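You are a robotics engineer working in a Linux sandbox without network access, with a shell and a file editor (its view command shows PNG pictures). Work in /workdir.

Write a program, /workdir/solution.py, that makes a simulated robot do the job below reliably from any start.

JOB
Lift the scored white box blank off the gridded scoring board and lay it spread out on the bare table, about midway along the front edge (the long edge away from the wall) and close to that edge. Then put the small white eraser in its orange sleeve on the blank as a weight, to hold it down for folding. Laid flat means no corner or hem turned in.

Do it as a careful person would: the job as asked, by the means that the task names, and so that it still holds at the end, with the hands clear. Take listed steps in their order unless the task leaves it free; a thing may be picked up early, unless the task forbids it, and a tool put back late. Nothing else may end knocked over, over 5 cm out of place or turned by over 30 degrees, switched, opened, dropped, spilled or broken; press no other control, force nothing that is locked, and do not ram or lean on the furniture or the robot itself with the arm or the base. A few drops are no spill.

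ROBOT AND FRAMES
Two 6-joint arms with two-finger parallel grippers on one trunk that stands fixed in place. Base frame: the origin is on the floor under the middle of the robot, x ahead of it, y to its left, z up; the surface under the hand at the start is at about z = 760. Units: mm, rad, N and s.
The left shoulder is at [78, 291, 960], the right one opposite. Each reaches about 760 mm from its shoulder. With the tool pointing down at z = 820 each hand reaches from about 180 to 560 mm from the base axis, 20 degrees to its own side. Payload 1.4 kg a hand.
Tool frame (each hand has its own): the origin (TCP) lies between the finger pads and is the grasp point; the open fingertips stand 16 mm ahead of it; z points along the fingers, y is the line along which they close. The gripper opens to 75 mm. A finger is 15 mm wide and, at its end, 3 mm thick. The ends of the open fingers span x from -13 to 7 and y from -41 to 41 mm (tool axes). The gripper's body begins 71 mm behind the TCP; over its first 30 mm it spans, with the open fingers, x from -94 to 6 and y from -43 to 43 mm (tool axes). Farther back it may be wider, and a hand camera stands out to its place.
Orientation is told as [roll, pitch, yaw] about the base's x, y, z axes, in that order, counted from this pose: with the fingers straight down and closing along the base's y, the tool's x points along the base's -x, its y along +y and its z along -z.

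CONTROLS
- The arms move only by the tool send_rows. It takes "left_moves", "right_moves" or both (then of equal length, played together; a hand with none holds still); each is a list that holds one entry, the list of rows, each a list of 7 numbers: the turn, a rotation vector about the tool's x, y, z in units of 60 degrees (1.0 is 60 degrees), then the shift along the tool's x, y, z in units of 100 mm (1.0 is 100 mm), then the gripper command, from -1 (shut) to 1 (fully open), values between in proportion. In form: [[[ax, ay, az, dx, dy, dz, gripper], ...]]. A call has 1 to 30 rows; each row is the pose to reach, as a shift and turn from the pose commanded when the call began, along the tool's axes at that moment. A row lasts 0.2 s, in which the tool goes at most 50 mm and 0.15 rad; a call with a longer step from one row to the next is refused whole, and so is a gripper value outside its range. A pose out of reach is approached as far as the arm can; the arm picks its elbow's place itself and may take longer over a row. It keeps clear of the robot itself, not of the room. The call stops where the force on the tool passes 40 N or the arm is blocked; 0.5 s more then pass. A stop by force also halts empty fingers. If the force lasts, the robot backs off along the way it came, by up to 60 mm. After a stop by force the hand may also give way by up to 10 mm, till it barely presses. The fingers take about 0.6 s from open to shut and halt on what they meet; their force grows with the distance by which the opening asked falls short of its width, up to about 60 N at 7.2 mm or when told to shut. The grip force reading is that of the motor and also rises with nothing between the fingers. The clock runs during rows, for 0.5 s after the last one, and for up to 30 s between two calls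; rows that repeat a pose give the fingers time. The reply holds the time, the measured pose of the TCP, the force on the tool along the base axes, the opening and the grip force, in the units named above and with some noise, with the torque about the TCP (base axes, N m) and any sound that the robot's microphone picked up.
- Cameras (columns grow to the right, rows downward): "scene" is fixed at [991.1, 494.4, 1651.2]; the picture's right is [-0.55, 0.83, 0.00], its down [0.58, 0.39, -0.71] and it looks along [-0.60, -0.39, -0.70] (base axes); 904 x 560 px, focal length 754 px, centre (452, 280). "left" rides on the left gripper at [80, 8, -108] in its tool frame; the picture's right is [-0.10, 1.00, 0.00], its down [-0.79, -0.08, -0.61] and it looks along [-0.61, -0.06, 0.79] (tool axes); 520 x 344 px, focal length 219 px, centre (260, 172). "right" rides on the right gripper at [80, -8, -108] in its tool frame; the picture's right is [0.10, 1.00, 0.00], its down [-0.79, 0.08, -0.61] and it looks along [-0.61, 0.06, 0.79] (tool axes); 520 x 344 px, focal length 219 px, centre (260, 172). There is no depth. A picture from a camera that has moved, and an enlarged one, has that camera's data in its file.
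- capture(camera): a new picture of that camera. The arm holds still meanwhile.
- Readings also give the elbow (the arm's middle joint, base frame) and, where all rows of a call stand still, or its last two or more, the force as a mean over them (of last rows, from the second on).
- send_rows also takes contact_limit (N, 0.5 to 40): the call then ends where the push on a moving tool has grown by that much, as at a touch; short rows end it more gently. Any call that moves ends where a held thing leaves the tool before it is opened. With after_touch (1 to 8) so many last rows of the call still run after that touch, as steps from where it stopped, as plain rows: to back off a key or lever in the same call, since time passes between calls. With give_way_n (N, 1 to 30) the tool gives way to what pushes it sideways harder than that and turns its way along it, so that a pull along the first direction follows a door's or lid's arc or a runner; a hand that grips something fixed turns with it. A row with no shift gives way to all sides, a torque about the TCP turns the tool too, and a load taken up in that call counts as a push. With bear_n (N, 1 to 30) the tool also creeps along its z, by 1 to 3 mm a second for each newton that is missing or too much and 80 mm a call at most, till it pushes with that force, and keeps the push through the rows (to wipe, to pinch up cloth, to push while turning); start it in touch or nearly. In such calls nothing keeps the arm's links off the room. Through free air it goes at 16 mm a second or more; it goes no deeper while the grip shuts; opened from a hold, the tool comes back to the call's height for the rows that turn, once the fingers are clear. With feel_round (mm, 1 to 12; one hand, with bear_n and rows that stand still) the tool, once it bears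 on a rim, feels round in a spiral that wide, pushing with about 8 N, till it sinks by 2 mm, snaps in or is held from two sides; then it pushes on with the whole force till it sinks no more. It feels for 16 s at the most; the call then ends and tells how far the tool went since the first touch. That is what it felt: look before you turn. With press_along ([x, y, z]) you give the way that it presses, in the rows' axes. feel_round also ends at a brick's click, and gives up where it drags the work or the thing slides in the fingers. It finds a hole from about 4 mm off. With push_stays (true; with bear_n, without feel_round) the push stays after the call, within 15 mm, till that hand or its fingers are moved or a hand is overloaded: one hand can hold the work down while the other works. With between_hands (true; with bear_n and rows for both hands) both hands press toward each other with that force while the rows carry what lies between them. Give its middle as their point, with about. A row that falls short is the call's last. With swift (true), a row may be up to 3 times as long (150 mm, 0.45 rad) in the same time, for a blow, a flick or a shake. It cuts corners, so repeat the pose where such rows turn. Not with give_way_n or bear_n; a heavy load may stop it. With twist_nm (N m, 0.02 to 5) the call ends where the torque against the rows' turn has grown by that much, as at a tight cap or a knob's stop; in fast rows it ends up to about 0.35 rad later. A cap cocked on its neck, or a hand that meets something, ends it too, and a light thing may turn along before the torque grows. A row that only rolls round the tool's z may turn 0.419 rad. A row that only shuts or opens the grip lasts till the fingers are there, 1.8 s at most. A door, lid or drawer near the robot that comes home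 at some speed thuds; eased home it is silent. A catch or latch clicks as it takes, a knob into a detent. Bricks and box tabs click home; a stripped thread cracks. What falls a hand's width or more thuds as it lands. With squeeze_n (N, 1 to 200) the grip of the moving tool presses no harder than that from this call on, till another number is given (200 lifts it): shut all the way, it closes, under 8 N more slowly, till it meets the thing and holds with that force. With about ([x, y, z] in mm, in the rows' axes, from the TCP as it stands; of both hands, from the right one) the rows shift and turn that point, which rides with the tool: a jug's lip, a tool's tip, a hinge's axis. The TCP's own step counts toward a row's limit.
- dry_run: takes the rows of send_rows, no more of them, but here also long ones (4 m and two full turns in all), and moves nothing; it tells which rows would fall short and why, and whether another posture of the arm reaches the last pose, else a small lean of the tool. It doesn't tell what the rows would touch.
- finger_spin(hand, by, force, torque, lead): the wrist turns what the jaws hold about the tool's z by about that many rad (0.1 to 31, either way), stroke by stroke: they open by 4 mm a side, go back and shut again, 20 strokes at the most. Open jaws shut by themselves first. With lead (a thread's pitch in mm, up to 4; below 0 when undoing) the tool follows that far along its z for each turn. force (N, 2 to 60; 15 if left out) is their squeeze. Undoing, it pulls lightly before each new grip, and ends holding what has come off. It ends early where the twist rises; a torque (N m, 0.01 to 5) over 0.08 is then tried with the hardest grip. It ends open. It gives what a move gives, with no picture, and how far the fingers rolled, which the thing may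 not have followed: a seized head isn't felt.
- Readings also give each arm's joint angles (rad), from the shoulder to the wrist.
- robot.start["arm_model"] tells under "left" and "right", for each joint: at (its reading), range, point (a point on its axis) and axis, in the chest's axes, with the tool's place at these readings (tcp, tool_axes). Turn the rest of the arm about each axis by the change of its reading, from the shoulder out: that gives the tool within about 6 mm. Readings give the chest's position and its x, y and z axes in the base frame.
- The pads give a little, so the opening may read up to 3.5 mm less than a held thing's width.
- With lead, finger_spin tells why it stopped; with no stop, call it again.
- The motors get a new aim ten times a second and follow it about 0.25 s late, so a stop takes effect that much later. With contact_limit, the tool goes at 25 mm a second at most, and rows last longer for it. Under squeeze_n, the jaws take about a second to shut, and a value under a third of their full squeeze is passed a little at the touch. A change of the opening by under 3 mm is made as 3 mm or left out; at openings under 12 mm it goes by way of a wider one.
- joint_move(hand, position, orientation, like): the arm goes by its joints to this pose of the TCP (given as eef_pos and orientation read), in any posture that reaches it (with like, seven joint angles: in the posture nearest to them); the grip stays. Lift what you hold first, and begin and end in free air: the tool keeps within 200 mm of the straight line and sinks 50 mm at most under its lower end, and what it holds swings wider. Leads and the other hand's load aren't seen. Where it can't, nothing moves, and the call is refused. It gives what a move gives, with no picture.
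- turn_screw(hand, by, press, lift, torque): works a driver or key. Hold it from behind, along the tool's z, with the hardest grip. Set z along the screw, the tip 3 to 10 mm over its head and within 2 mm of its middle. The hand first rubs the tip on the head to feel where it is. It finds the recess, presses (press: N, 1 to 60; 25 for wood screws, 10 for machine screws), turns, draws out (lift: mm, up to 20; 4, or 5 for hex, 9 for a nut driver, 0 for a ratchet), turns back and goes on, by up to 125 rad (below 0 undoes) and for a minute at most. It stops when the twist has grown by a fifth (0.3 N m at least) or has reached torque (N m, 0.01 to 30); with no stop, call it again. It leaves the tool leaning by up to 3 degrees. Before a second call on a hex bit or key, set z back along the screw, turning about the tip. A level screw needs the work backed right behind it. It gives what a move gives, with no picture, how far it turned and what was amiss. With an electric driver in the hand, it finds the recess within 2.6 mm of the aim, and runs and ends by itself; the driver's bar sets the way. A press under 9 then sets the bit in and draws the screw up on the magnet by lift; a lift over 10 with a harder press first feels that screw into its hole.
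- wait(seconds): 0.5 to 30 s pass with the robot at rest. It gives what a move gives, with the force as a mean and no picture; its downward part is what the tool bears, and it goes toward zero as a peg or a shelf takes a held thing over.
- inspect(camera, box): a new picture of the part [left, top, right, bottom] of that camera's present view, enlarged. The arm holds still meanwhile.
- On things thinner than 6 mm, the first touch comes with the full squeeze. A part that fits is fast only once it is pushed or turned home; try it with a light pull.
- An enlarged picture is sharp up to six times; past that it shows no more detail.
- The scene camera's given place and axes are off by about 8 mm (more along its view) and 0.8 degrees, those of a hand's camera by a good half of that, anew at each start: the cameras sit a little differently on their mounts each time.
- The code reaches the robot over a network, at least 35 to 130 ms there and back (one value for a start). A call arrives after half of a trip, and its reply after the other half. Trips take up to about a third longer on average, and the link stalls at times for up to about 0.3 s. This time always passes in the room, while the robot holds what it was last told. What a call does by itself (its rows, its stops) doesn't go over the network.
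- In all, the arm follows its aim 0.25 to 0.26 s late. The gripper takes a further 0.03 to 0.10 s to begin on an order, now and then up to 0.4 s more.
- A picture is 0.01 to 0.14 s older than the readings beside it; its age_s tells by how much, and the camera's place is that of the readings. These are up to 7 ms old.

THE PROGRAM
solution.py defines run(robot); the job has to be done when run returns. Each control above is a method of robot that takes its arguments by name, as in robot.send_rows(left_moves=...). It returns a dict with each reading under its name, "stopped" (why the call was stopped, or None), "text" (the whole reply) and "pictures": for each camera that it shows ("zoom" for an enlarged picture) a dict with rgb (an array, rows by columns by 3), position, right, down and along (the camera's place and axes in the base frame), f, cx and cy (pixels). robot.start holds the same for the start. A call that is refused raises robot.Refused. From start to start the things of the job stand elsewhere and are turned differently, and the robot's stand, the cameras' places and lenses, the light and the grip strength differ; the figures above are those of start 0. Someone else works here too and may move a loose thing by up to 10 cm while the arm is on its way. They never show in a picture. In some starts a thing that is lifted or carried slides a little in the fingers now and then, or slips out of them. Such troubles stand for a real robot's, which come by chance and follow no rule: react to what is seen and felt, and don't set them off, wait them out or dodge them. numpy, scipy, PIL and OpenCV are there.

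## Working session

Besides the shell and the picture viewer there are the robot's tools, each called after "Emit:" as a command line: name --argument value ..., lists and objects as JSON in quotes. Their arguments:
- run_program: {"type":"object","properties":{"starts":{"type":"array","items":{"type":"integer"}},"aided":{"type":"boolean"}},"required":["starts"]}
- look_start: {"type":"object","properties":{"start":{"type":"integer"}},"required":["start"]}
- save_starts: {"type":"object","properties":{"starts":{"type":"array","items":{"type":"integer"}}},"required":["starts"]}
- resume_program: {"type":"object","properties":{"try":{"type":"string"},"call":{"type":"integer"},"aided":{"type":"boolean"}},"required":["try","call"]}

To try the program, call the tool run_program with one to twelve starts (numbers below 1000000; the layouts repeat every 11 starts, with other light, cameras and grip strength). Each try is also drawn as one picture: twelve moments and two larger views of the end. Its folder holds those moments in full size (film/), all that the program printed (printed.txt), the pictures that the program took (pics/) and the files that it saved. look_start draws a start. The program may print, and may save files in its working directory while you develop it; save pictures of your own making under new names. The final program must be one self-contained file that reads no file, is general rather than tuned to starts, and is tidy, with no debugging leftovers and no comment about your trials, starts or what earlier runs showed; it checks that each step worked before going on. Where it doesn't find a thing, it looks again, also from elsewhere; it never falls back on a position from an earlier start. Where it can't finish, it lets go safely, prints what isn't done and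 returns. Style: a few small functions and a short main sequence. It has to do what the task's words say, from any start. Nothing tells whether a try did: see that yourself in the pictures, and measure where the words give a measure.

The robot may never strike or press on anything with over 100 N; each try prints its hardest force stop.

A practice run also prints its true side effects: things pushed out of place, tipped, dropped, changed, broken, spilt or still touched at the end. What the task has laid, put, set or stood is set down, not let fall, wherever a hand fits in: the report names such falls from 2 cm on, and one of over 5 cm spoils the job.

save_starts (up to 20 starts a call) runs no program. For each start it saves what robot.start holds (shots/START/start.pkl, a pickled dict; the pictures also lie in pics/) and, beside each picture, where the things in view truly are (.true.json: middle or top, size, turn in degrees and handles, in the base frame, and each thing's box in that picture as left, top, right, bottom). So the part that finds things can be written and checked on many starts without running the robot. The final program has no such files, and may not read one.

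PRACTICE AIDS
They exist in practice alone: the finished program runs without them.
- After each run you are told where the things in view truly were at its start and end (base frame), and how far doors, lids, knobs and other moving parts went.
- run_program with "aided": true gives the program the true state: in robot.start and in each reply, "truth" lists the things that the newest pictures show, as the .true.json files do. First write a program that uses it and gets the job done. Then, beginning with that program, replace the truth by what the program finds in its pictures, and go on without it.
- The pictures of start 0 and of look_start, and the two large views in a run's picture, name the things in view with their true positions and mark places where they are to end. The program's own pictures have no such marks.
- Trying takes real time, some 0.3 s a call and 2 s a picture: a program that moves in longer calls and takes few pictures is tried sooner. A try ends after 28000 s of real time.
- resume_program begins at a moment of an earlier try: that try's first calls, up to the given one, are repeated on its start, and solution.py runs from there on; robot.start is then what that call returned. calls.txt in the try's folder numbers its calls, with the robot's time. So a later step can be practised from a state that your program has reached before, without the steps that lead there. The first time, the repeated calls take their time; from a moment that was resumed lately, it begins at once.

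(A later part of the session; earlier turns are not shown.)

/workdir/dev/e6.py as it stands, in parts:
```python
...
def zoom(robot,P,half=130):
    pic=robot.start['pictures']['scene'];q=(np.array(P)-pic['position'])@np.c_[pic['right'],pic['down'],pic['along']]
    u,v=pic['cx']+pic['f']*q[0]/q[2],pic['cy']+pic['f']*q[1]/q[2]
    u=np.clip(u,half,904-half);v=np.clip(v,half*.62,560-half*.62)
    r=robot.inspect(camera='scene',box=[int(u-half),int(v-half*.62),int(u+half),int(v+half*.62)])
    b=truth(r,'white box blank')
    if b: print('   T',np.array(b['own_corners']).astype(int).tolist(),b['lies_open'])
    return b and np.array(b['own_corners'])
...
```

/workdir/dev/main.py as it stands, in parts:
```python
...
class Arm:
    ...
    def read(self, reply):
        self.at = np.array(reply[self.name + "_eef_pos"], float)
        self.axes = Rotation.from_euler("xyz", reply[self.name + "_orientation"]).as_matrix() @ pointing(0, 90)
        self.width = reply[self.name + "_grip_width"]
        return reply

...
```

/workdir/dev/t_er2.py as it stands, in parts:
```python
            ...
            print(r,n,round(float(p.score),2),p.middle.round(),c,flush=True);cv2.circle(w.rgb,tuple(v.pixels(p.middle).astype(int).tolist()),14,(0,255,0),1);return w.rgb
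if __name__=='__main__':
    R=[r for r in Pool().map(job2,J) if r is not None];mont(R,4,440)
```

View /workdir/runs/017_start107/film.png

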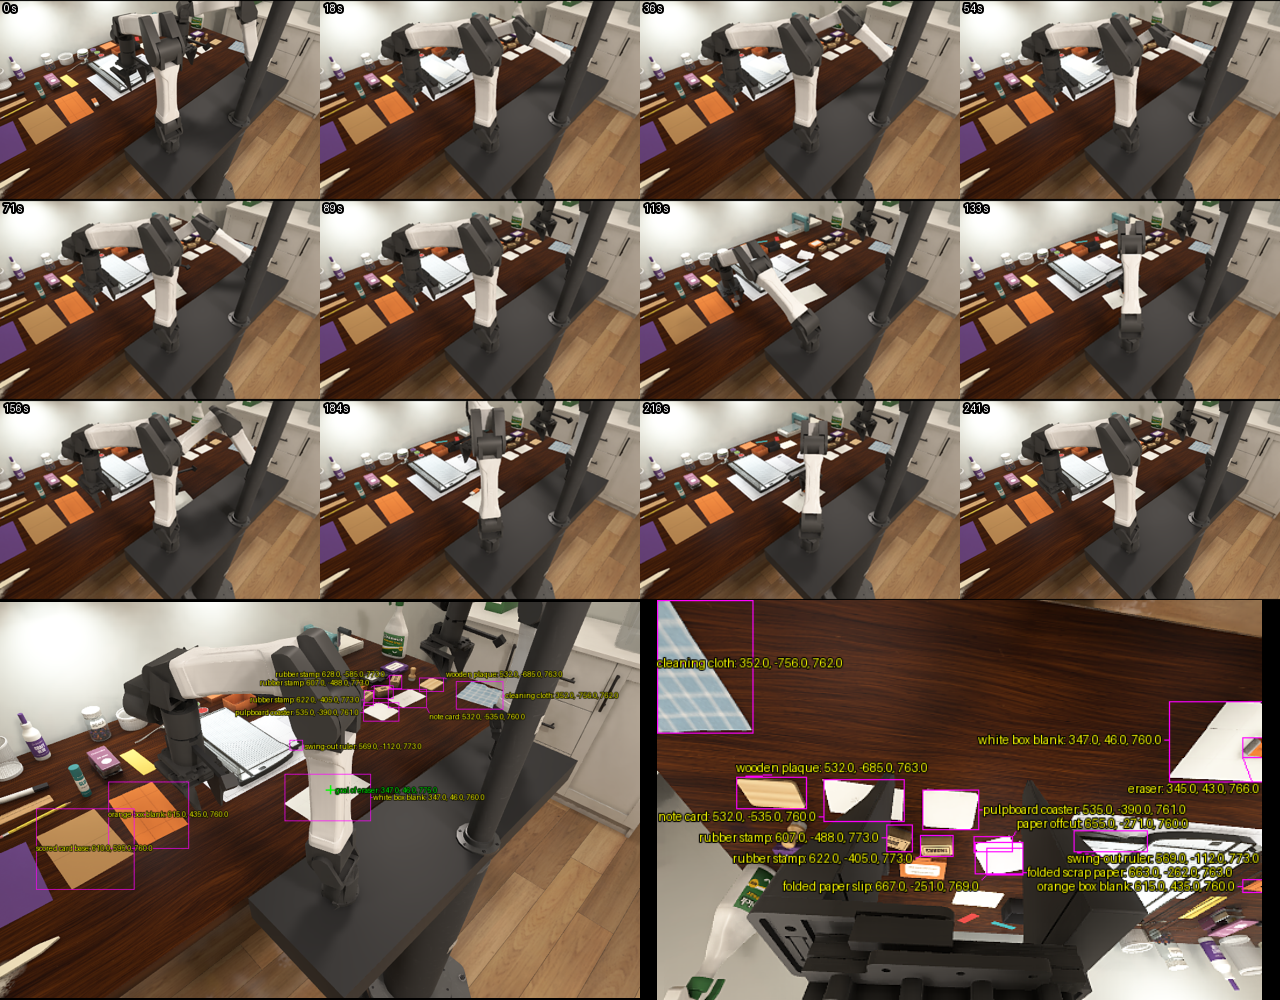

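```bash
cd /workdir; ls runs/017_start107 runs/017_start107/pics | head -80; head -c 1500 runs/017_start107/calls.txt; cat runs/017_start107/printed.txt
```

```text
runs/017_start107:
calls.txt
film
film.png
pics
printed.txt
solution.py

runs/017_start107/pics:
000_left.json
000_left.png
000_right.json
000_right.png
000_scene.json
000_scene.png
003_left.json
003_left.png
004_zoom.json
004_zoom.png
008_right.json
008_right.png
009_zoom.json
009_zoom.png
016_right.json
016_right.png
017_zoom.json
017_zoom.png
041_right.json
041_right.png
042_zoom.json
042_zoom.png
086_right.json
086_right.png
087_zoom.json
087_zoom.png
092_left.json
092_left.png
093_zoom.json
093_zoom.png
097_left.json
097_left.png
098_zoom.json
098_zoom.png
120_left.json
120_left.png
121_zoom.json
121_zoom.png
151_right.json
151_right.png
152_zoom.json
152_zoom.png
179_right.json
179_right.png
180_zoom.json
180_zoom.png
186_left.json
186_left.png
187_zoom.json
187_zoom.png
190_left.json
190_left.png
191_zoom.json
191_zoom.png
210_left.json
210_left.png
211_zoom.json
211_zoom.png
239_right.json
239_right.png
240_zoom.json
240_zoom.png
1 1.4 s joint_move
2 2.8 s wait
3 2.8 s capture
4 2.9 s inspect
5 4.9 s joint_move
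6 6.3 s wait
7 6.3 s capture
8 6.4 s inspect
9 7.7 s joint_move
10 9.5 s send_rows
11 11.0 s joint_move
12 12.3 s wait
13 13.7 s wait
14 13.7 s capture
15 13.8 s inspect
16 18.2 s send_rows
17 19.2 s send_rows
18 20.0 s send_rows
19 21.1 s send_rows
20 22.1 s send_rows
21 23.1 s send_rows
22 24.1 s send_rows
23 25.0 s send_rows
24 26.0 s send_rows
25 26.9 s send_rows
26 27.9 s send_rows
27 28.9 s send_rows
28 30.6 s send_rows
29 32.6 s send_rows
30 33.4 s send_rows
31 34.3 s send_rows
32 36.1 s send_rows
33 37.2 s joint_move
34 38.6 s wait
35 38.6 s capture
36 38.7 s inspect
37 42.1 s send_rows
38 43.7 s send_rows
39 44.4 s send_rows
40 45.2 s send_rows
41 46.0 s send_rows
42 46.7 s send_rows
43 47.5 s send_rows
44 48.3 s send_rows
45 49.1 s send_rows
46 49.9 s send_rows
47 50.7 s send_rows
48 51.4 s send_rows
49 52.2 s send_rows
50 53.5 s send_rows
51 54.3 s send_rows
52 55.1 s send_rows
53 56.6 s send_rows
54 59.0 s send_rows
55 61.1 s send_rows
56 63.5 s send_rows
57 65.3 s send_rows
58 68.6 s send_rows
59 69.4 s send_rows
60 70.8 s send_rows
61 71.7 s send_rows
62 72.7 s send_rows
63 73.7 s send_rows
64 74.6 s send_rows
65 75.6 s send_rows
66 76.4 s send_rows
67 78.7 s send_rows
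68 80.5 s send_rows
69 81.9 s send_rows
70 83.1 s joint_move
71 84.4 s wait
72 84.5 s capture
73 84.6 s inspect
74 88.9 s joint_move
75 90.0 s joint_move
76 91.3 s wait
77 91.4 s capture
78 91.5 s inspect
79 95.6 s Done: the blank lies at the front edge with the eraser on it.
```

```bash
cd /workdir && cat > dev/sheet.py <<'E'
import sys,glob,cv2,numpy as np,os
def sheet(run,names,out,w=400,h=300,cols=4):
    t=[]
    for r,n in names:
        im=cv2.imread(n);s=min(w/im.shape[1],h/im.shape[0]);im=cv2.resize(im,None,fx=s,fy=s,interpolation=cv2.INTER_AREA)
        c=np.zeros((h,w,3),np.uint8);c[:im.shape[0],:im.shape[1]]=im
        cv2.putText(c,r+' '+os.path.basename(n)[:-4],(4,16),0,0.55,(0,255,0),2);t.append(c)
    while len(t)%cols:t.append(np.zeros((h,w,3),np.uint8))
    cv2.imwrite(out,np.vstack([np.hstack(t[i:i+cols]) for i in range(0,len(t),cols)]))
if __name__=='__main__':
    run=sys.argv[1];names=[]
    for a in sys.argv[2:]:
        s,_,sl=a.partition(':');z=sorted(glob.glob(f'/workdir/runs/{run}_start{s}/pics/*zoom.png'))
        lo,_,hi=sl.partition(':');names+=[(s,n) for n in z[int(lo or 0):int(hi) if hi else None]]
    sheet(run,names,'/tmp/s.png')
E
python dev/sheet.py 017 107:2; for s in 100 101 102 103 104 105 106 107 108 109 110; do echo $s $(ls runs/017_start$s/pics | grep -E '(left|right).png' | grep -v ^000 | sed 's/_left.png/L/;s/_right.png/R/'); done
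```

```text
100 003L 009R 019R 044R 092R 098L 104L 126L 155R
101 004L 009R 017R 041R 088R 095L 101L 119L 148R
102 004L 009R 017R 045R 090R 096L 102L 124L 153R
103 004L 009R 017R 045R 095R 101L 106L 125L 132L 137L 158L 186R
104 003L 008R 016R 043R 089R 095L 100L 122L 151R
105 003L 008R 016R 044R 094R 101L 107L 125L 132L 137L 155L 184R
106 003L 009R 017R 042R 088R 094L 099L 124L 153R
107 003L 008R 016R 041R 086R 092L 097L 120L 151R 179R 186L 190L 210L 239R
108 003L 009R 017R 041R 086R 093L 098L 104L 120L 149R
109 004L 009R 017R 043R 089R 096L 101L 119L 127L 132L 149L 177R
110 003L 008R 016R 044R 095R 101L 106L 125L 137L 142L 159L 188R
```

View /tmp/s.png

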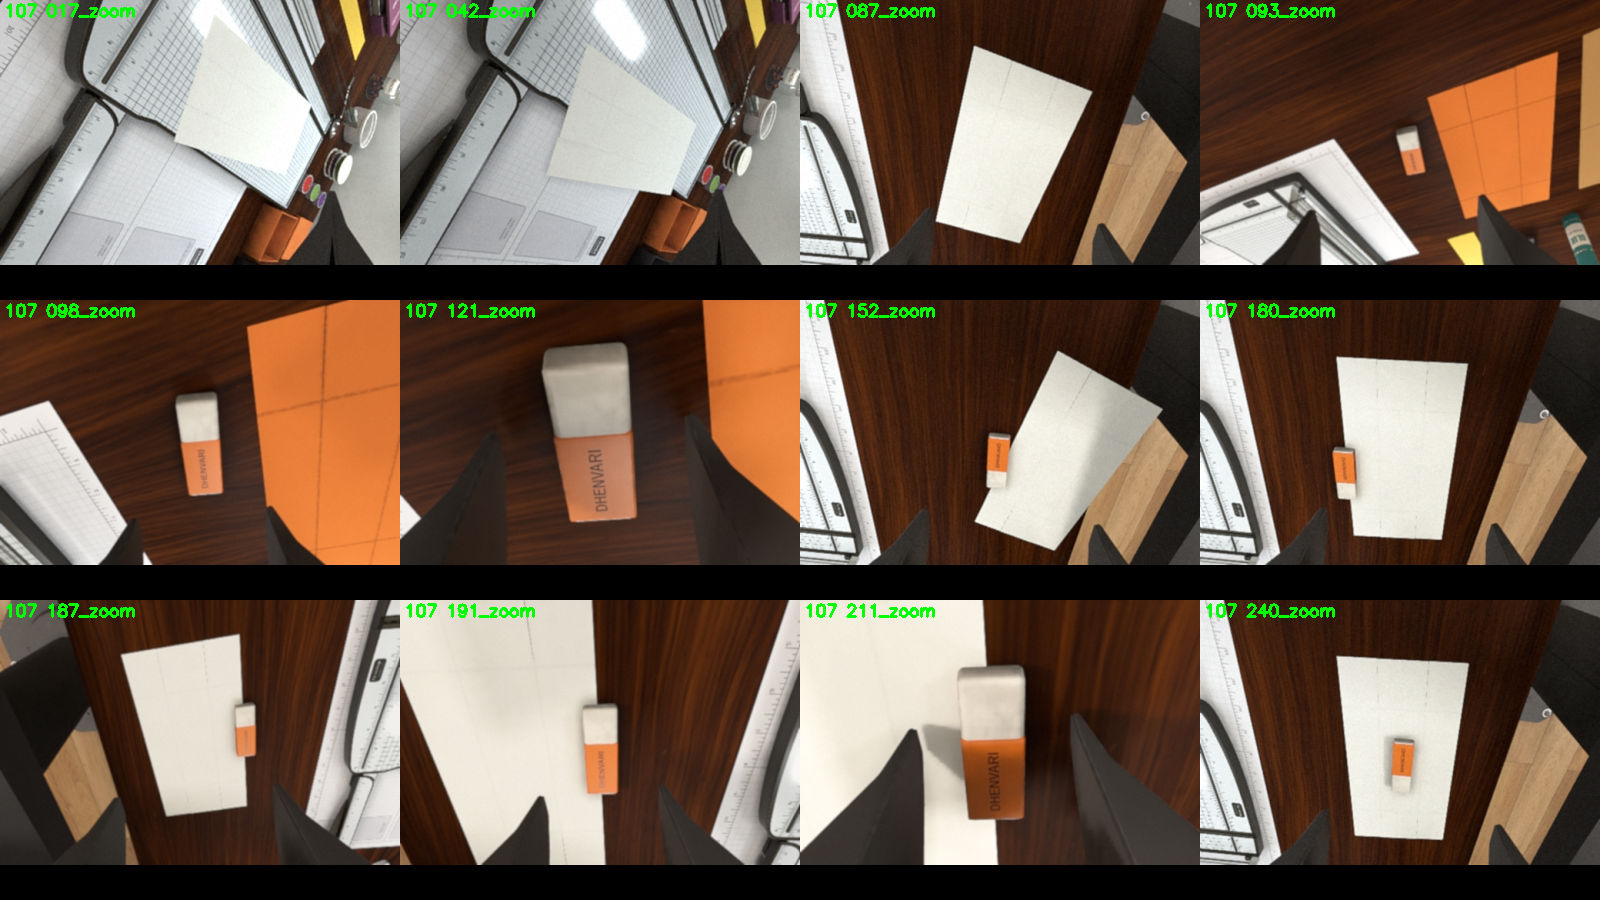

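```bash
cd /workdir && ls runs/017_start107/film; sed -n '100,132p' runs/017_start107/calls.txt | tr '\n' ';'; python - <<'E'
import cv2,glob,numpy as np
f=sorted(glob.glob('/workdir/runs/017_start107/film/*'))
ims=[cv2.imread(x) for x in f if x.endswith(('png','jpg'))]
print([i.shape for i in ims])
t=[]
for k in (4,5,6,7,8,9):
    im=ims[k];h,w=im.shape[:2];c=im[int(.3*h):int(.75*h),int(.3*w):int(.72*w)];t.append(cv2.resize(c,(500,330)))
cv2.imwrite('/tmp/f.png',np.vstack([np.hstack(t[:3]),np.hstack(t[3:])]))
E
python dev/sheet.py 017 103:7 105:7 109:7 110:7
```

```text
00_0s.png
01_18s.png
02_36s.png
03_54s.png
04_71s.png
05_89s.png
06_113s.png
07_133s.png
08_156s.png
09_184s.png
10_216s.png
11_241s.png
100 115.1 s wait;101 115.1 s capture;102 115.2 s inspect;103 119.0 s send_rows;104 120.0 s send_rows;105 122.4 s send_rows;106 126.2 s send_rows;107 127.1 s send_rows;108 128.1 s send_rows;109 129.1 s send_rows;110 130.0 s send_rows;111 131.0 s send_rows;112 132.0 s send_rows;113 132.9 s send_rows;114 133.9 s send_rows;115 134.9 s send_rows;116 135.6 s send_rows;117 136.4 s send_rows;118 137.2 s send_rows;119 138.0 s send_rows;120 138.7 s send_rows;121 140.5 s send_rows;122 142.1 s send_rows;123 143.7 s send_rows;124 145.2 s joint_move;125 146.7 s joint_move;126 148.1 s wait;127 148.1 s capture;128 148.2 s inspect;129 152.8 s send_rows;130 153.8 s send_rows;131 154.6 s send_rows;132 155.3 s send_rows;[(400, 640, 3), (400, 640, 3), (400, 640, 3), (400, 640, 3), (400, 640, 3), (400, 640, 3), (400, 640, 3), (400, 640, 3), (400, 640, 3), (400, 640, 3), (400, 640, 3), (400, 640, 3)]
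```

View /tmp/f.png

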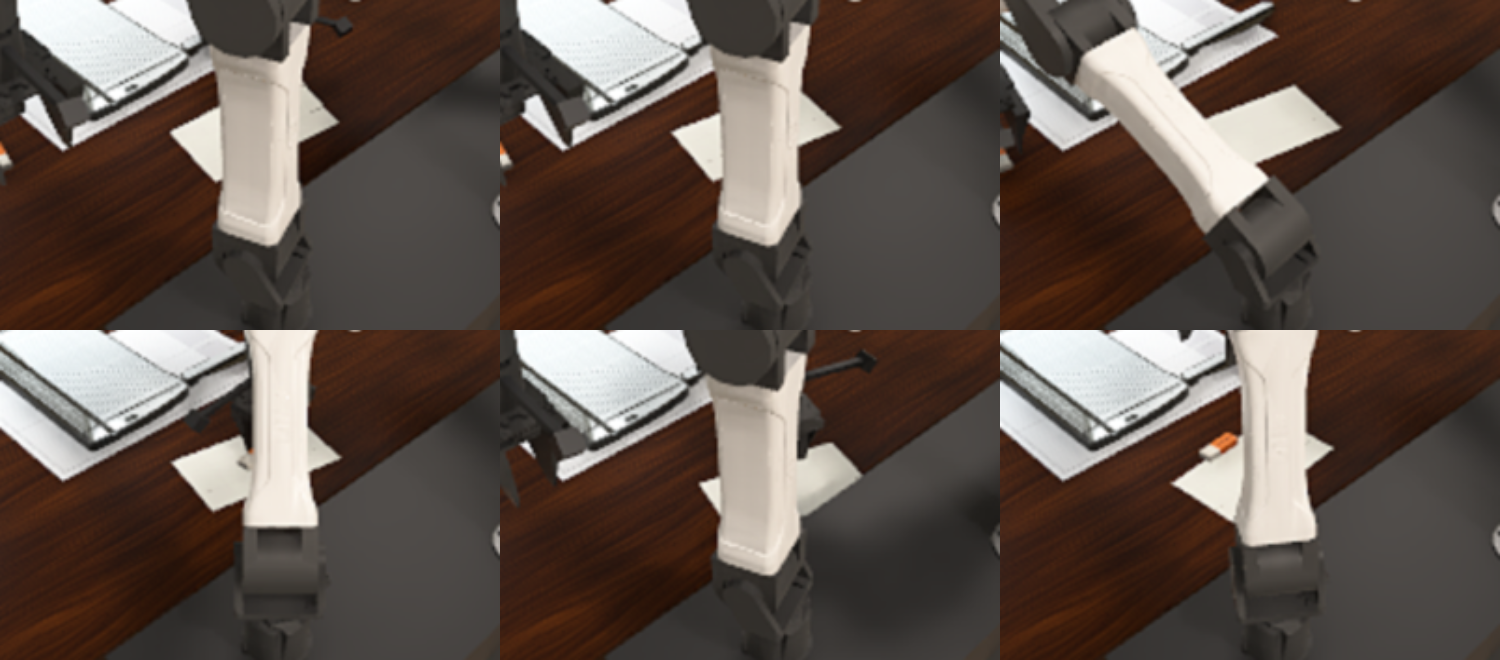

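View /tmp/s.png

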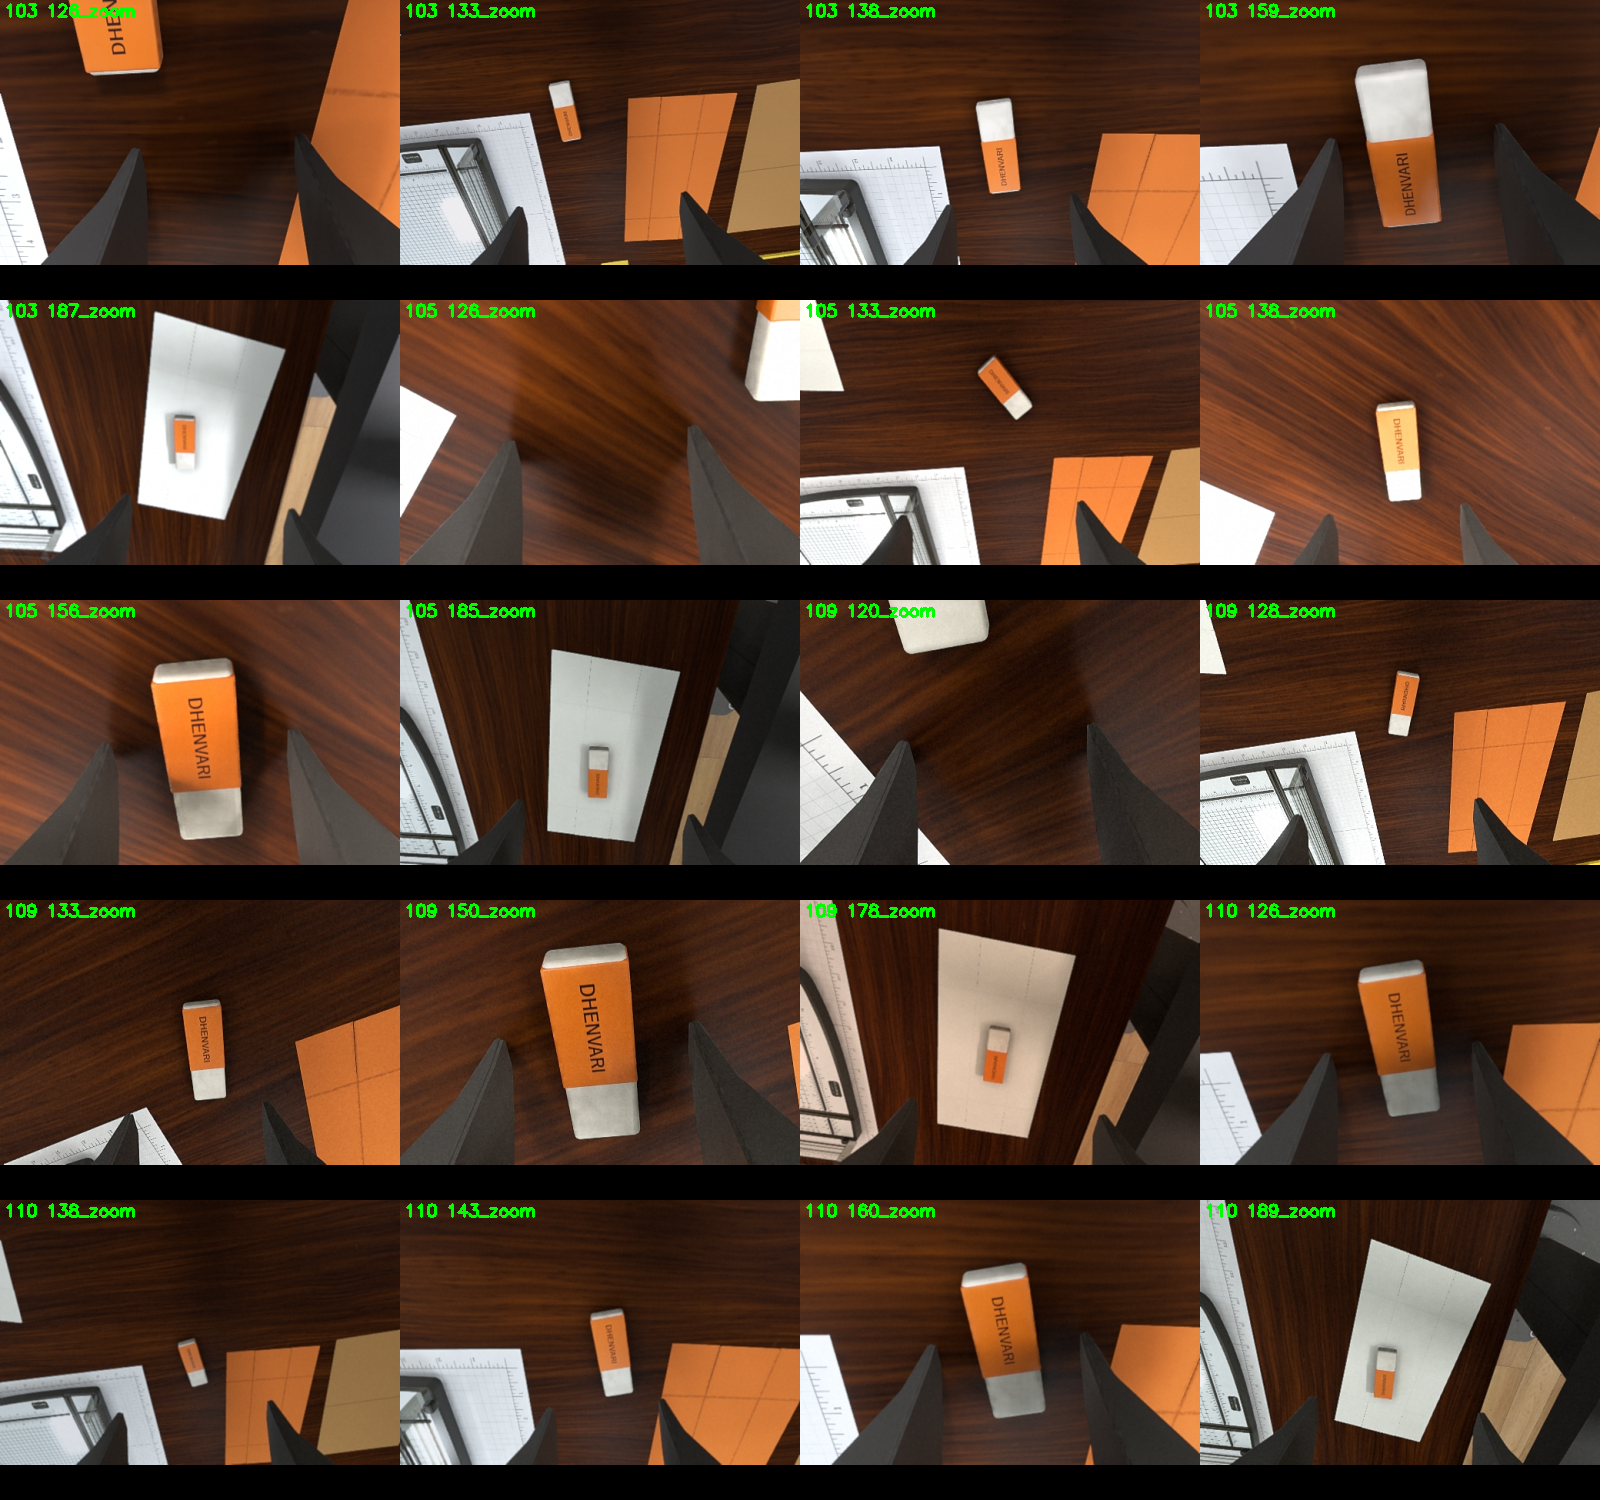

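```bash
cd /workdir && cat > solution.py <<'E'
def run(robot):
    print(robot.start["text"][:900])
    r = robot.capture(camera="left")
    for t in r.get("truth") or []:
        if t["name"] in ("white box blank", "eraser"):
            print(t["name"], t["centre"], t.get("own_corners"))
E
```

```text
(no output)
```

Emit:
resume_program --try "017_start107" --call 120 --aided true

```text
start 107: the program ran to its end; ended at 139 s after 1 calls; force stops 0; side effects: eraser is still touched; picture: runs/018_start107/film.png
truly, at the start (base frame, mm): white box blank middle [720.0, 82.0, 779.0], its own corners [[600.0, 114.0, 779.0], [630.0, -2.0, 779.0], [839.0, 50.0, 779.0], [810.0, 167.0, 779.0]], 100% lying open; table front strip top [355.0, 50.0, 760.0], turned -90.0 degrees; eraser middle [557.0, 342.0, 766.0], turned 169.0 degrees; swing-out ruler middle [569.0, -112.0, 773.0], turned to 0.0 degrees (shut 88.0, open 0.0); orange box blank middle [615.0, 435.0, 760.0], its own corners [[510.0, 501.0, 761.0], [504.0, 380.0, 761.0], [720.0, 369.0, 761.0], [726.0, 489.0, 761.0]], 100% lying open; grid sheet middle [648.0, 51.0, 760.0], its own corners [[508.0, 267.0, 760.0], [508.0, -165.0, 760.0], [788.0, -165.0, 760.0], [788.0, 267.0, 760.0]], 100% lying open; clear guide rail middle [717.0, 198.0, 813.0], turned to 91.0 degrees (shut 0.0, open 92.0)
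truly, at the end (base frame, mm): white box blank middle [282.0, 47.0, 760.0], its own corners [[192.0, -38.0, 760.0], [307.0, -75.0, 760.0], [372.0, 131.0, 760.0], [257.0, 168.0, 760.0]], 100% lying open; table front strip top [355.0, 50.0, 760.0], turned -90.0 degrees; eraser middle [350.0, 38.0, 770.0], turned 92.0 degrees; swing-out ruler middle [569.0, -112.0, 773.0], turned to -0.0 degrees (shut 88.0, open 0.0); grid sheet middle [648.0, 51.0, 760.0], its own corners [[508.0, 267.0, 760.0], [508.0, -165.0, 760.0], [788.0, -165.0, 760.0], [788.0, 267.0, 760.0]], 100% lying open; pulpboard coaster middle [535.0, -390.0, 761.0], turned -88.0 degrees; note card middle [532.0, -535.0, 760.0], its own corners [[497.0, -470.0, 760.0], [491.0, -597.0, 760.0], [567.0, -601.0, 760.0], [573.0, -474.0, 760.0]], 100% lying open; scoring board middle [716.0, 83.0, 774.0], turned -90.0 degrees; rubber stamp middle [607.0, -488.0, 773.0], turned -111.0 degrees; rubber stamp middle [622.0, -405.0, 773.0], turned -81.0 degrees; clear guide rail middle [717.0, 198.0, 813.0], turned to 91.0 degrees (shut 0.0, open 92.0); cleaning cloth middle [352.0, -756.0, 762.0], its own corners [[267.0, -694.0, 761.0], [296.0, -840.0, 763.0], [437.0, -816.0, 767.0], [414.0, -671.0, 762.0]], 100% lying open; wooden plaque middle [532.0, -685.0, 763.0], turned -87.0 degrees; rubber stamp middle [628.0, -585.0, 773.0], turned -62.0 degrees; folded paper slip middle [667.0, -251.0, 769.0], its own corners [[624.0, -232.0, 762.0], [659.0, -298.0, 762.0], [661.0, -297.0, 763.0], [626.0, -231.0, 763.0]], 52% lying open; paper offcut middle [655.0, -271.0, 760.0], its own corners [[591.0, -266.0, 760.0], [629.0, -330.0, 760.0], [719.0, -276.0, 760.0], [681.0, -212.0, 760.0]], 100% lying open
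truly, parts that move: swing-out ruler turns from 88 (shut) to 0 (open) degrees: 0 at the start, 0 to 0 on the way, -0 at the end; clear guide rail turns from 0 (shut) to 92 (open) degrees: 91 at the start, 91 to 91 on the way, 91 at the end; scoring slider slides from 0 (shut) to 305 (open) mm: 0 at the start, 0 to 0 on the way, 0 at the end; scoring button slides from 0 (shut) to 2 (open) mm: -0 at the start, -0 to -0 on the way, -0 at the end; orange ink pad lid turns from 0 (shut) to 150 (open) degrees: -0 at the start, -0 to -0 on the way, -0 at the end; punch lever turns from 0 (shut) to 8 (open) degrees: -0 at the start, -0 to -0 on the way, -0 at the end
time: 138.7
left_eef_pos: [351.1, 38.3, 788.2]
left_orientation: [-0.012, -0.164, -1.565]
left_ft_force: [1.0, 0.0, -2.4]
left_torque: [-0.04, -0.02, 0.01]
left_grip_width: 21.1
left_grasp_force: 28.7
left_joint angles: [0.759, 0.665, 0.0, 1.709, 0.661, 1.443, -0.803]
left_elbow: [193.0, 174.1, 1168.1]
right_eef_pos: [300.4, -400.7, 979.1]
right_orientation: [-0.003, -0.082, 0.004]
right_ft_force: [0.9, -0.1, 0.6]
right_torque: [-0.02, 0.02, 0.03]
right_grip_width: 74.9
right_grasp_force: 0.2
right_joint angles: [-0.354, 0.04, 0.0, 1.777, 1.246, 1.545, -0.356]
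right_elbow: [89.2, -310.9, 1224.0]
left joints allow a turn about the tool's z of: [1.222, -2.967]
chest position: [-0.0, 0.0, 960.1]
chest axes: [[1.0, 0.0, 0.0], [0.0, 1.0, 0.0], [0.0, 0.0, 1.0]]
white box blank [282.0, 47.0, 760.0] [[192.0, -38.0, 760.0], [307.0, -75.0, 760.0], [372.0, 131.0, 760.0], [257.0, 168.0, 760.0]]
eraser [350.0, 38.0, 770.0] None
```

Emit:
resume_program --try "017_start107" --call 115 --aided true

```text
start 107: the program ran to its end; ended at 135 s after 1 calls; force stops 0; side effects: eraser is still touched; picture: runs/019_start107/film.png
truly, at the start (base frame, mm): white box blank middle [720.0, 82.0, 779.0], its own corners [[600.0, 114.0, 779.0], [630.0, -2.0, 779.0], [839.0, 50.0, 779.0], [810.0, 167.0, 779.0]], 100% lying open; table front strip top [355.0, 50.0, 760.0], turned -90.0 degrees; eraser middle [557.0, 342.0, 766.0], turned 169.0 degrees; swing-out ruler middle [569.0, -112.0, 773.0], turned to 0.0 degrees (shut 88.0, open 0.0); orange box blank middle [615.0, 435.0, 760.0], its own corners [[510.0, 501.0, 761.0], [504.0, 380.0, 761.0], [720.0, 369.0, 761.0], [726.0, 489.0, 761.0]], 100% lying open; grid sheet middle [648.0, 51.0, 760.0], its own corners [[508.0, 267.0, 760.0], [508.0, -165.0, 760.0], [788.0, -165.0, 760.0], [788.0, 267.0, 760.0]], 100% lying open; clear guide rail middle [717.0, 198.0, 813.0], turned to 91.0 degrees (shut 0.0, open 92.0)
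truly, at the end (base frame, mm): white box blank middle [301.0, 43.0, 760.0], its own corners [[210.0, -41.0, 760.0], [325.0, -79.0, 760.0], [391.0, 127.0, 760.0], [277.0, 164.0, 760.0]], 100% lying open; table front strip top [355.0, 50.0, 760.0], turned -90.0 degrees; eraser middle [357.0, 32.0, 766.0], turned 92.0 degrees; swing-out ruler middle [569.0, -112.0, 773.0], turned to -0.0 degrees (shut 88.0, open 0.0); grid sheet middle [648.0, 51.0, 760.0], its own corners [[508.0, 267.0, 760.0], [508.0, -165.0, 760.0], [788.0, -165.0, 760.0], [788.0, 267.0, 760.0]], 100% lying open; pulpboard coaster middle [535.0, -390.0, 761.0], turned -88.0 degrees; note card middle [532.0, -535.0, 760.0], its own corners [[497.0, -470.0, 760.0], [491.0, -597.0, 760.0], [567.0, -601.0, 760.0], [573.0, -474.0, 760.0]], 100% lying open; scoring board middle [716.0, 83.0, 774.0], turned -90.0 degrees; rubber stamp middle [607.0, -488.0, 773.0], turned -111.0 degrees; rubber stamp middle [622.0, -405.0, 773.0], turned -81.0 degrees; clear guide rail middle [717.0, 198.0, 813.0], turned to 91.0 degrees (shut 0.0, open 92.0); cleaning cloth middle [352.0, -756.0, 762.0], its own corners [[267.0, -694.0, 761.0], [296.0, -840.0, 763.0], [437.0, -816.0, 767.0], [414.0, -671.0, 762.0]], 100% lying open; folded paper slip middle [667.0, -251.0, 769.0], its own corners [[624.0, -232.0, 762.0], [659.0, -298.0, 762.0], [661.0, -297.0, 763.0], [626.0, -231.0, 763.0]], 52% lying open; wooden plaque middle [532.0, -685.0, 763.0], turned -87.0 degrees; rubber stamp middle [628.0, -585.0, 773.0], turned -62.0 degrees; folded scrap paper middle [663.0, -262.0, 763.0], its own corners [[604.0, -239.0, 760.0], [656.0, -325.0, 760.0], [656.0, -324.0, 761.0], [605.0, -239.0, 761.0]], 51% lying open
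truly, parts that move: swing-out ruler turns from 88 (shut) to 0 (open) degrees: 0 at the start, 0 to 0 on the way, -0 at the end; clear guide rail turns from 0 (shut) to 92 (open) degrees: 91 at the start, 91 to 91 on the way, 91 at the end; scoring slider slides from 0 (shut) to 305 (open) mm: 0 at the start, 0 to 0 on the way, 0 at the end; scoring button slides from 0 (shut) to 2 (open) mm: -0 at the start, -0 to -0 on the way, -0 at the end; orange ink pad lid turns from 0 (shut) to 150 (open) degrees: -0 at the start, -0 to -0 on the way, -0 at the end; punch lever turns from 0 (shut) to 8 (open) degrees: -0 at the start, -0 to -0 on the way, -0 at the end
time: 134.9
left_eef_pos: [356.6, 32.9, 783.3]
left_orientation: [0.011, -0.187, -1.569]
left_ft_force: [-0.1, 0.7, 7.4]
left_torque: [0.17, 0.18, 0.0]
left_grip_width: 21.1
left_grasp_force: 28.7
left_joint angles: [0.759, 0.675, 0.0, 1.714, 0.614, 1.443, -0.799]
left_elbow: [194.0, 173.1, 1166.1]
right_eef_pos: [300.4, -400.7, 979.0]
right_orientation: [-0.003, -0.082, 0.004]
right_ft_force: [1.0, -0.1, 0.6]
right_torque: [-0.02, 0.02, 0.03]
right_grip_width: 74.9
right_grasp_force: 0.2
right_joint angles: [-0.354, 0.04, 0.0, 1.777, 1.246, 1.545, -0.356]
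right_elbow: [89.2, -310.9, 1224.0]
left joints allow a turn about the tool's z of: [1.222, -2.967]
chest position: [-0.1, 0.0, 960.1]
chest axes: [[1.0, 0.0, 0.0001], [0.0, 1.0, 0.0], [-0.0001, 0.0, 1.0]]
white box blank [302.0, 42.0, 760.0] [[211.0, -42.0, 760.0], [326.0, -79.0, 760.0], [393.0, 127.0, 760.0], [278.0, 164.0, 760.0]]
eraser [357.0, 32.0, 766.0] None
```

```bash
cd /workdir && cat > solution.py <<'E'
import numpy as np
def run(robot):
    def show(tag):
        r = robot.capture(camera="left")
        T = {t["name"]: t for t in r.get("truth") or []}
        b, e = T.get("white box blank"), T.get("eraser")
        print(tag, r["time"], r["left_eef_pos"], r["left_ft_force"][2], "B", b and b["centre"], "E", e and e["centre"])
    show("begin")
    for _ in range(2):
        robot.wait(seconds=2); show("wait")
    for k in range(3):
        robot.send_rows(left_moves=[[[0,0,0,0,0,0.025,-1],[0,0,0,0,0,0.05,-1]]]); show("down")
        robot.wait(seconds=2); show("wait")
    robot.wait(seconds=3); show("wait")
E
```

```text
(no output)
```

Emit:
resume_program --try "017_start107" --call 112 --aided true

```text
start 107: the program crashed; ended at 132 s after 1 calls; force stops 0; side effects: eraser is still touched; picture: runs/020_start107/film.png
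truly, at the start (base frame, mm): white box blank middle [720.0, 82.0, 779.0], its own corners [[600.0, 114.0, 779.0], [630.0, -2.0, 779.0], [839.0, 50.0, 779.0], [810.0, 167.0, 779.0]], 100% lying open; table front strip top [355.0, 50.0, 760.0], turned -90.0 degrees; eraser middle [557.0, 342.0, 766.0], turned 169.0 degrees; swing-out ruler middle [569.0, -112.0, 773.0], turned to 0.0 degrees (shut 88.0, open 0.0); orange box blank middle [615.0, 435.0, 760.0], its own corners [[510.0, 501.0, 761.0], [504.0, 380.0, 761.0], [720.0, 369.0, 761.0], [726.0, 489.0, 761.0]], 100% lying open; grid sheet middle [648.0, 51.0, 760.0], its own corners [[508.0, 267.0, 760.0], [508.0, -165.0, 760.0], [788.0, -165.0, 760.0], [788.0, 267.0, 760.0]], 100% lying open; clear guide rail middle [717.0, 198.0, 813.0], turned to 91.0 degrees (shut 0.0, open 92.0)
truly, at the end (base frame, mm): white box blank middle [354.0, 36.0, 760.0], its own corners [[273.0, -57.0, 760.0], [391.0, -82.0, 760.0], [436.0, 129.0, 760.0], [318.0, 155.0, 760.0]], 100% lying open; table front strip top [355.0, 50.0, 760.0], turned -90.0 degrees; eraser middle [355.0, 34.0, 769.0], turned 92.0 degrees; swing-out ruler middle [569.0, -112.0, 773.0], turned to -0.0 degrees (shut 88.0, open 0.0); grid sheet middle [648.0, 51.0, 760.0], its own corners [[508.0, 267.0, 760.0], [508.0, -165.0, 760.0], [788.0, -165.0, 760.0], [788.0, 267.0, 760.0]], 100% lying open; pulpboard coaster middle [535.0, -390.0, 761.0], turned -88.0 degrees; note card middle [532.0, -535.0, 760.0], its own corners [[497.0, -470.0, 760.0], [491.0, -597.0, 760.0], [567.0, -601.0, 760.0], [573.0, -474.0, 760.0]], 100% lying open; scoring board middle [716.0, 83.0, 774.0], turned -90.0 degrees; rubber stamp middle [607.0, -488.0, 773.0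], turned -111.0 degrees; rubber stamp middle [622.0, -405.0, 773.0], turned -81.0 degrees; clear guide rail middle [717.0, 198.0, 813.0], turned to 91.0 degrees (shut 0.0, open 92.0); cleaning cloth middle [352.0, -756.0, 762.0], its own corners [[267.0, -694.0, 761.0], [296.0, -840.0, 763.0], [437.0, -816.0, 767.0], [414.0, -671.0, 762.0]], 100% lying open; wooden plaque middle [532.0, -685.0, 763.0], turned -87.0 degrees; folded paper slip middle [667.0, -251.0, 769.0], its own corners [[624.0, -232.0, 762.0], [659.0, -298.0, 762.0], [661.0, -297.0, 763.0], [626.0, -231.0, 763.0]], 52% lying open; rubber stamp middle [628.0, -585.0, 773.0], turned -62.0 degrees; folded scrap paper middle [663.0, -262.0, 763.0], its own corners [[604.0, -239.0, 760.0], [656.0, -325.0, 760.0], [656.0, -324.0, 761.0], [605.0, -239.0, 761.0]], 51% lying open
truly, parts that move: swing-out ruler turns from 88 (shut) to 0 (open) degrees: 0 at the start, 0 to 0 on the way, -0 at the end; clear guide rail turns from 0 (shut) to 92 (open) degrees: 91 at the start, 91 to 91 on the way, 91 at the end; scoring slider slides from 0 (shut) to 305 (open) mm: 0 at the start, 0 to 0 on the way, 0 at the end; scoring button slides from 0 (shut) to 2 (open) mm: -0 at the start, -0 to -0 on the way, -0 at the end; orange ink pad lid turns from 0 (shut) to 150 (open) degrees: -0 at the start, -0 to -0 on the way, -0 at the end; punch lever turns from 0 (shut) to 8 (open) degrees: -0 at the start, -0 to -0 on the way, -0 at the end
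Traceback (most recent call last):
  File "solution.py", line 8, in run
    show("begin")
    ~~~~^^^^^^^^^
  File "solution.py", line 7, in show
    print(tag, r["time"], r["left_eef_pos"], r["left_ft_force"][2], "B", b and b["centre"], "E", e and e["centre"])
               ~^^^^^^^^
KeyError: 'time'
```

```bash
cd /workdir && sed -i 's/r\["time"\], r\["left_eef_pos"\], r\["left_ft_force"\]\[2\]/r.get("time"), r.get("left_eef_pos"), r.get("left_ft_force")/' solution.py && python - <<'E'
s=open('/workdir/solution.py').read()
s=s.replace('def show(tag):','def show(tag, q={}):').replace('r.get("time"), r.get("left_eef_pos"), r.get("left_ft_force")','q.get("time"), q.get("left_eef_pos"), q.get("left_ft_force")')
s=s.replace('robot.wait(seconds=2); show("wait")','show("wait", robot.wait(seconds=2))').replace('robot.wait(seconds=3); show("wait")','show("wait", robot.wait(seconds=3))')
s=s.replace('robot.send_rows(left_moves=[[[0,0,0,0,0,0.025,-1],[0,0,0,0,0,0.05,-1]]]); show("down")','show("down", robot.send_rows(left_moves=[[[0,0,0,0,0,0.025,-1],[0,0,0,0,0,0.05,-1]]]))')
open('/workdir/solution.py','w').write(s);print(s)
E
```

```text
import numpy as np
def run(robot):
    def show(tag, q={}):
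        r = robot.capture(camera="left")
        T = {t["name"]: t for t in r.get("truth") or []}
        b, e = T.get("white box blank"), T.get("eraser")
        print(tag, q.get("time"), q.get("left_eef_pos"), q.get("left_ft_force"), "B", b and b["centre"], "E", e and e["centre"])
    show("begin")
    for _ in range(2):
        show("wait", robot.wait(seconds=2))
    for k in range(3):
        show("down", robot.send_rows(left_moves=[[[0,0,0,0,0,0.025,-1],[0,0,0,0,0,0.05,-1]]]))
        show("wait", robot.wait(seconds=2))
    show("wait", robot.wait(seconds=3))
```

Emit:
resume_program --try "017_start107" --call 112 --aided true

```text
start 107: the program ran to its end; ended at 152 s after 19 calls; force stops 0; side effects: eraser is still touched; picture: runs/021_start107/film.png
truly, at the start (base frame, mm): white box blank middle [720.0, 82.0, 779.0], its own corners [[600.0, 114.0, 779.0], [630.0, -2.0, 779.0], [839.0, 50.0, 779.0], [810.0, 167.0, 779.0]], 100% lying open; table front strip top [355.0, 50.0, 760.0], turned -90.0 degrees; eraser middle [557.0, 342.0, 766.0], turned 169.0 degrees; swing-out ruler middle [569.0, -112.0, 773.0], turned to 0.0 degrees (shut 88.0, open 0.0); orange box blank middle [615.0, 435.0, 760.0], its own corners [[510.0, 501.0, 761.0], [504.0, 380.0, 761.0], [720.0, 369.0, 761.0], [726.0, 489.0, 761.0]], 100% lying open; grid sheet middle [648.0, 51.0, 760.0], its own corners [[508.0, 267.0, 760.0], [508.0, -165.0, 760.0], [788.0, -165.0, 760.0], [788.0, 267.0, 760.0]], 100% lying open; clear guide rail middle [717.0, 198.0, 813.0], turned to 91.0 degrees (shut 0.0, open 92.0)
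truly, at the end (base frame, mm): white box blank middle [320.0, 38.0, 760.0], its own corners [[235.0, -52.0, 760.0], [352.0, -81.0, 760.0], [405.0, 128.0, 760.0], [288.0, 158.0, 760.0]], 100% lying open; table front strip top [355.0, 50.0, 760.0], turned -90.0 degrees; eraser middle [357.0, 32.0, 766.0], turned 92.0 degrees; swing-out ruler middle [569.0, -112.0, 773.0], turned to -0.0 degrees (shut 88.0, open 0.0); grid sheet middle [648.0, 51.0, 760.0], its own corners [[508.0, 267.0, 760.0], [508.0, -165.0, 760.0], [788.0, -165.0, 760.0], [788.0, 267.0, 760.0]], 100% lying open; pulpboard coaster middle [535.0, -390.0, 761.0], turned -88.0 degrees; note card middle [532.0, -535.0, 760.0], its own corners [[497.0, -470.0, 760.0], [491.0, -597.0, 760.0], [567.0, -601.0, 760.0], [573.0, -474.0, 760.0]], 100% lying open; scoring board middle [716.0, 83.0, 774.0], turned -90.0 degrees; rubber stamp middle [607.0, -488.0, 773.0], turned -111.0 degrees; rubber stamp middle [622.0, -405.0, 773.0], turned -81.0 degrees; clear guide rail middle [717.0, 198.0, 813.0], turned to 91.0 degrees (shut 0.0, open 92.0); cleaning cloth middle [352.0, -756.0, 762.0], its own corners [[267.0, -694.0, 761.0], [296.0, -840.0, 763.0], [437.0, -816.0, 767.0], [414.0, -671.0, 762.0]], 100% lying open; folded paper slip middle [667.0, -251.0, 769.0], its own corners [[624.0, -232.0, 762.0], [659.0, -298.0, 762.0], [661.0, -297.0, 763.0], [626.0, -231.0, 763.0]], 52% lying open; wooden plaque middle [532.0, -685.0, 763.0], turned -87.0 degrees; folded scrap paper middle [663.0, -262.0, 763.0], its own corners [[604.0, -239.0, 760.0], [656.0, -325.0, 760.0], [656.0, -324.0, 761.0], [605.0, -239.0, 761.0]], 51% lying open; rubber stamp middle [628.0, -585.0, 773.0], turned -62.0 degrees
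truly, parts that move: swing-out ruler turns from 88 (shut) to 0 (open) degrees: 0 at the start, 0 to 0 on the way, -0 at the end; clear guide rail turns from 0 (shut) to 92 (open) degrees: 91 at the start, 91 to 91 on the way, 91 at the end
begin None None None B [354.0, 36.0, 760.0] E [355.0, 34.0, 769.0]
wait 134.6 [355.4, 34.7, 787.1] [0.5, 0.5, 0.6] B [354.0, 36.0, 760.0] E [355.0, 34.0, 769.0]
wait 137.2 [355.3, 34.8, 786.9] [0.3, 0.5, 0.9] B [354.0, 36.0, 760.0] E [355.0, 34.0, 769.0]
down 138.2 [356.5, 33.2, 784.2] [-0.8, 0.7, 3.7] B [345.0, 37.0, 760.0] E [357.0, 33.0, 766.0]
wait 140.8 [356.6, 33.2, 784.2] [-1.0, 0.2, 2.0] B [320.0, 38.0, 760.0] E [357.0, 33.0, 766.0]
down 141.9 [356.5, 33.0, 783.8] [-2.1, 2.0, 4.3] B [320.0, 38.0, 760.0] E [357.0, 32.0, 766.0]
wait 144.5 [356.6, 32.9, 783.8] [-2.0, 2.2, 4.4] B [320.0, 38.0, 760.0] E [357.0, 32.0, 766.0]
down 145.5 [356.5, 32.7, 783.1] [-3.2, 3.1, 7.7] B [320.0, 38.0, 760.0] E [357.0, 32.0, 766.0]
wait 148.2 [356.6, 32.5, 783.1] [-2.7, 3.3, 7.0] B [320.0, 38.0, 760.0] E [357.0, 32.0, 766.0]
wait 151.8 [356.7, 32.3, 783.1] [-1.9, 3.0, 6.7] B [320.0, 38.0, 760.0] E [357.0, 32.0, 766.0]
```

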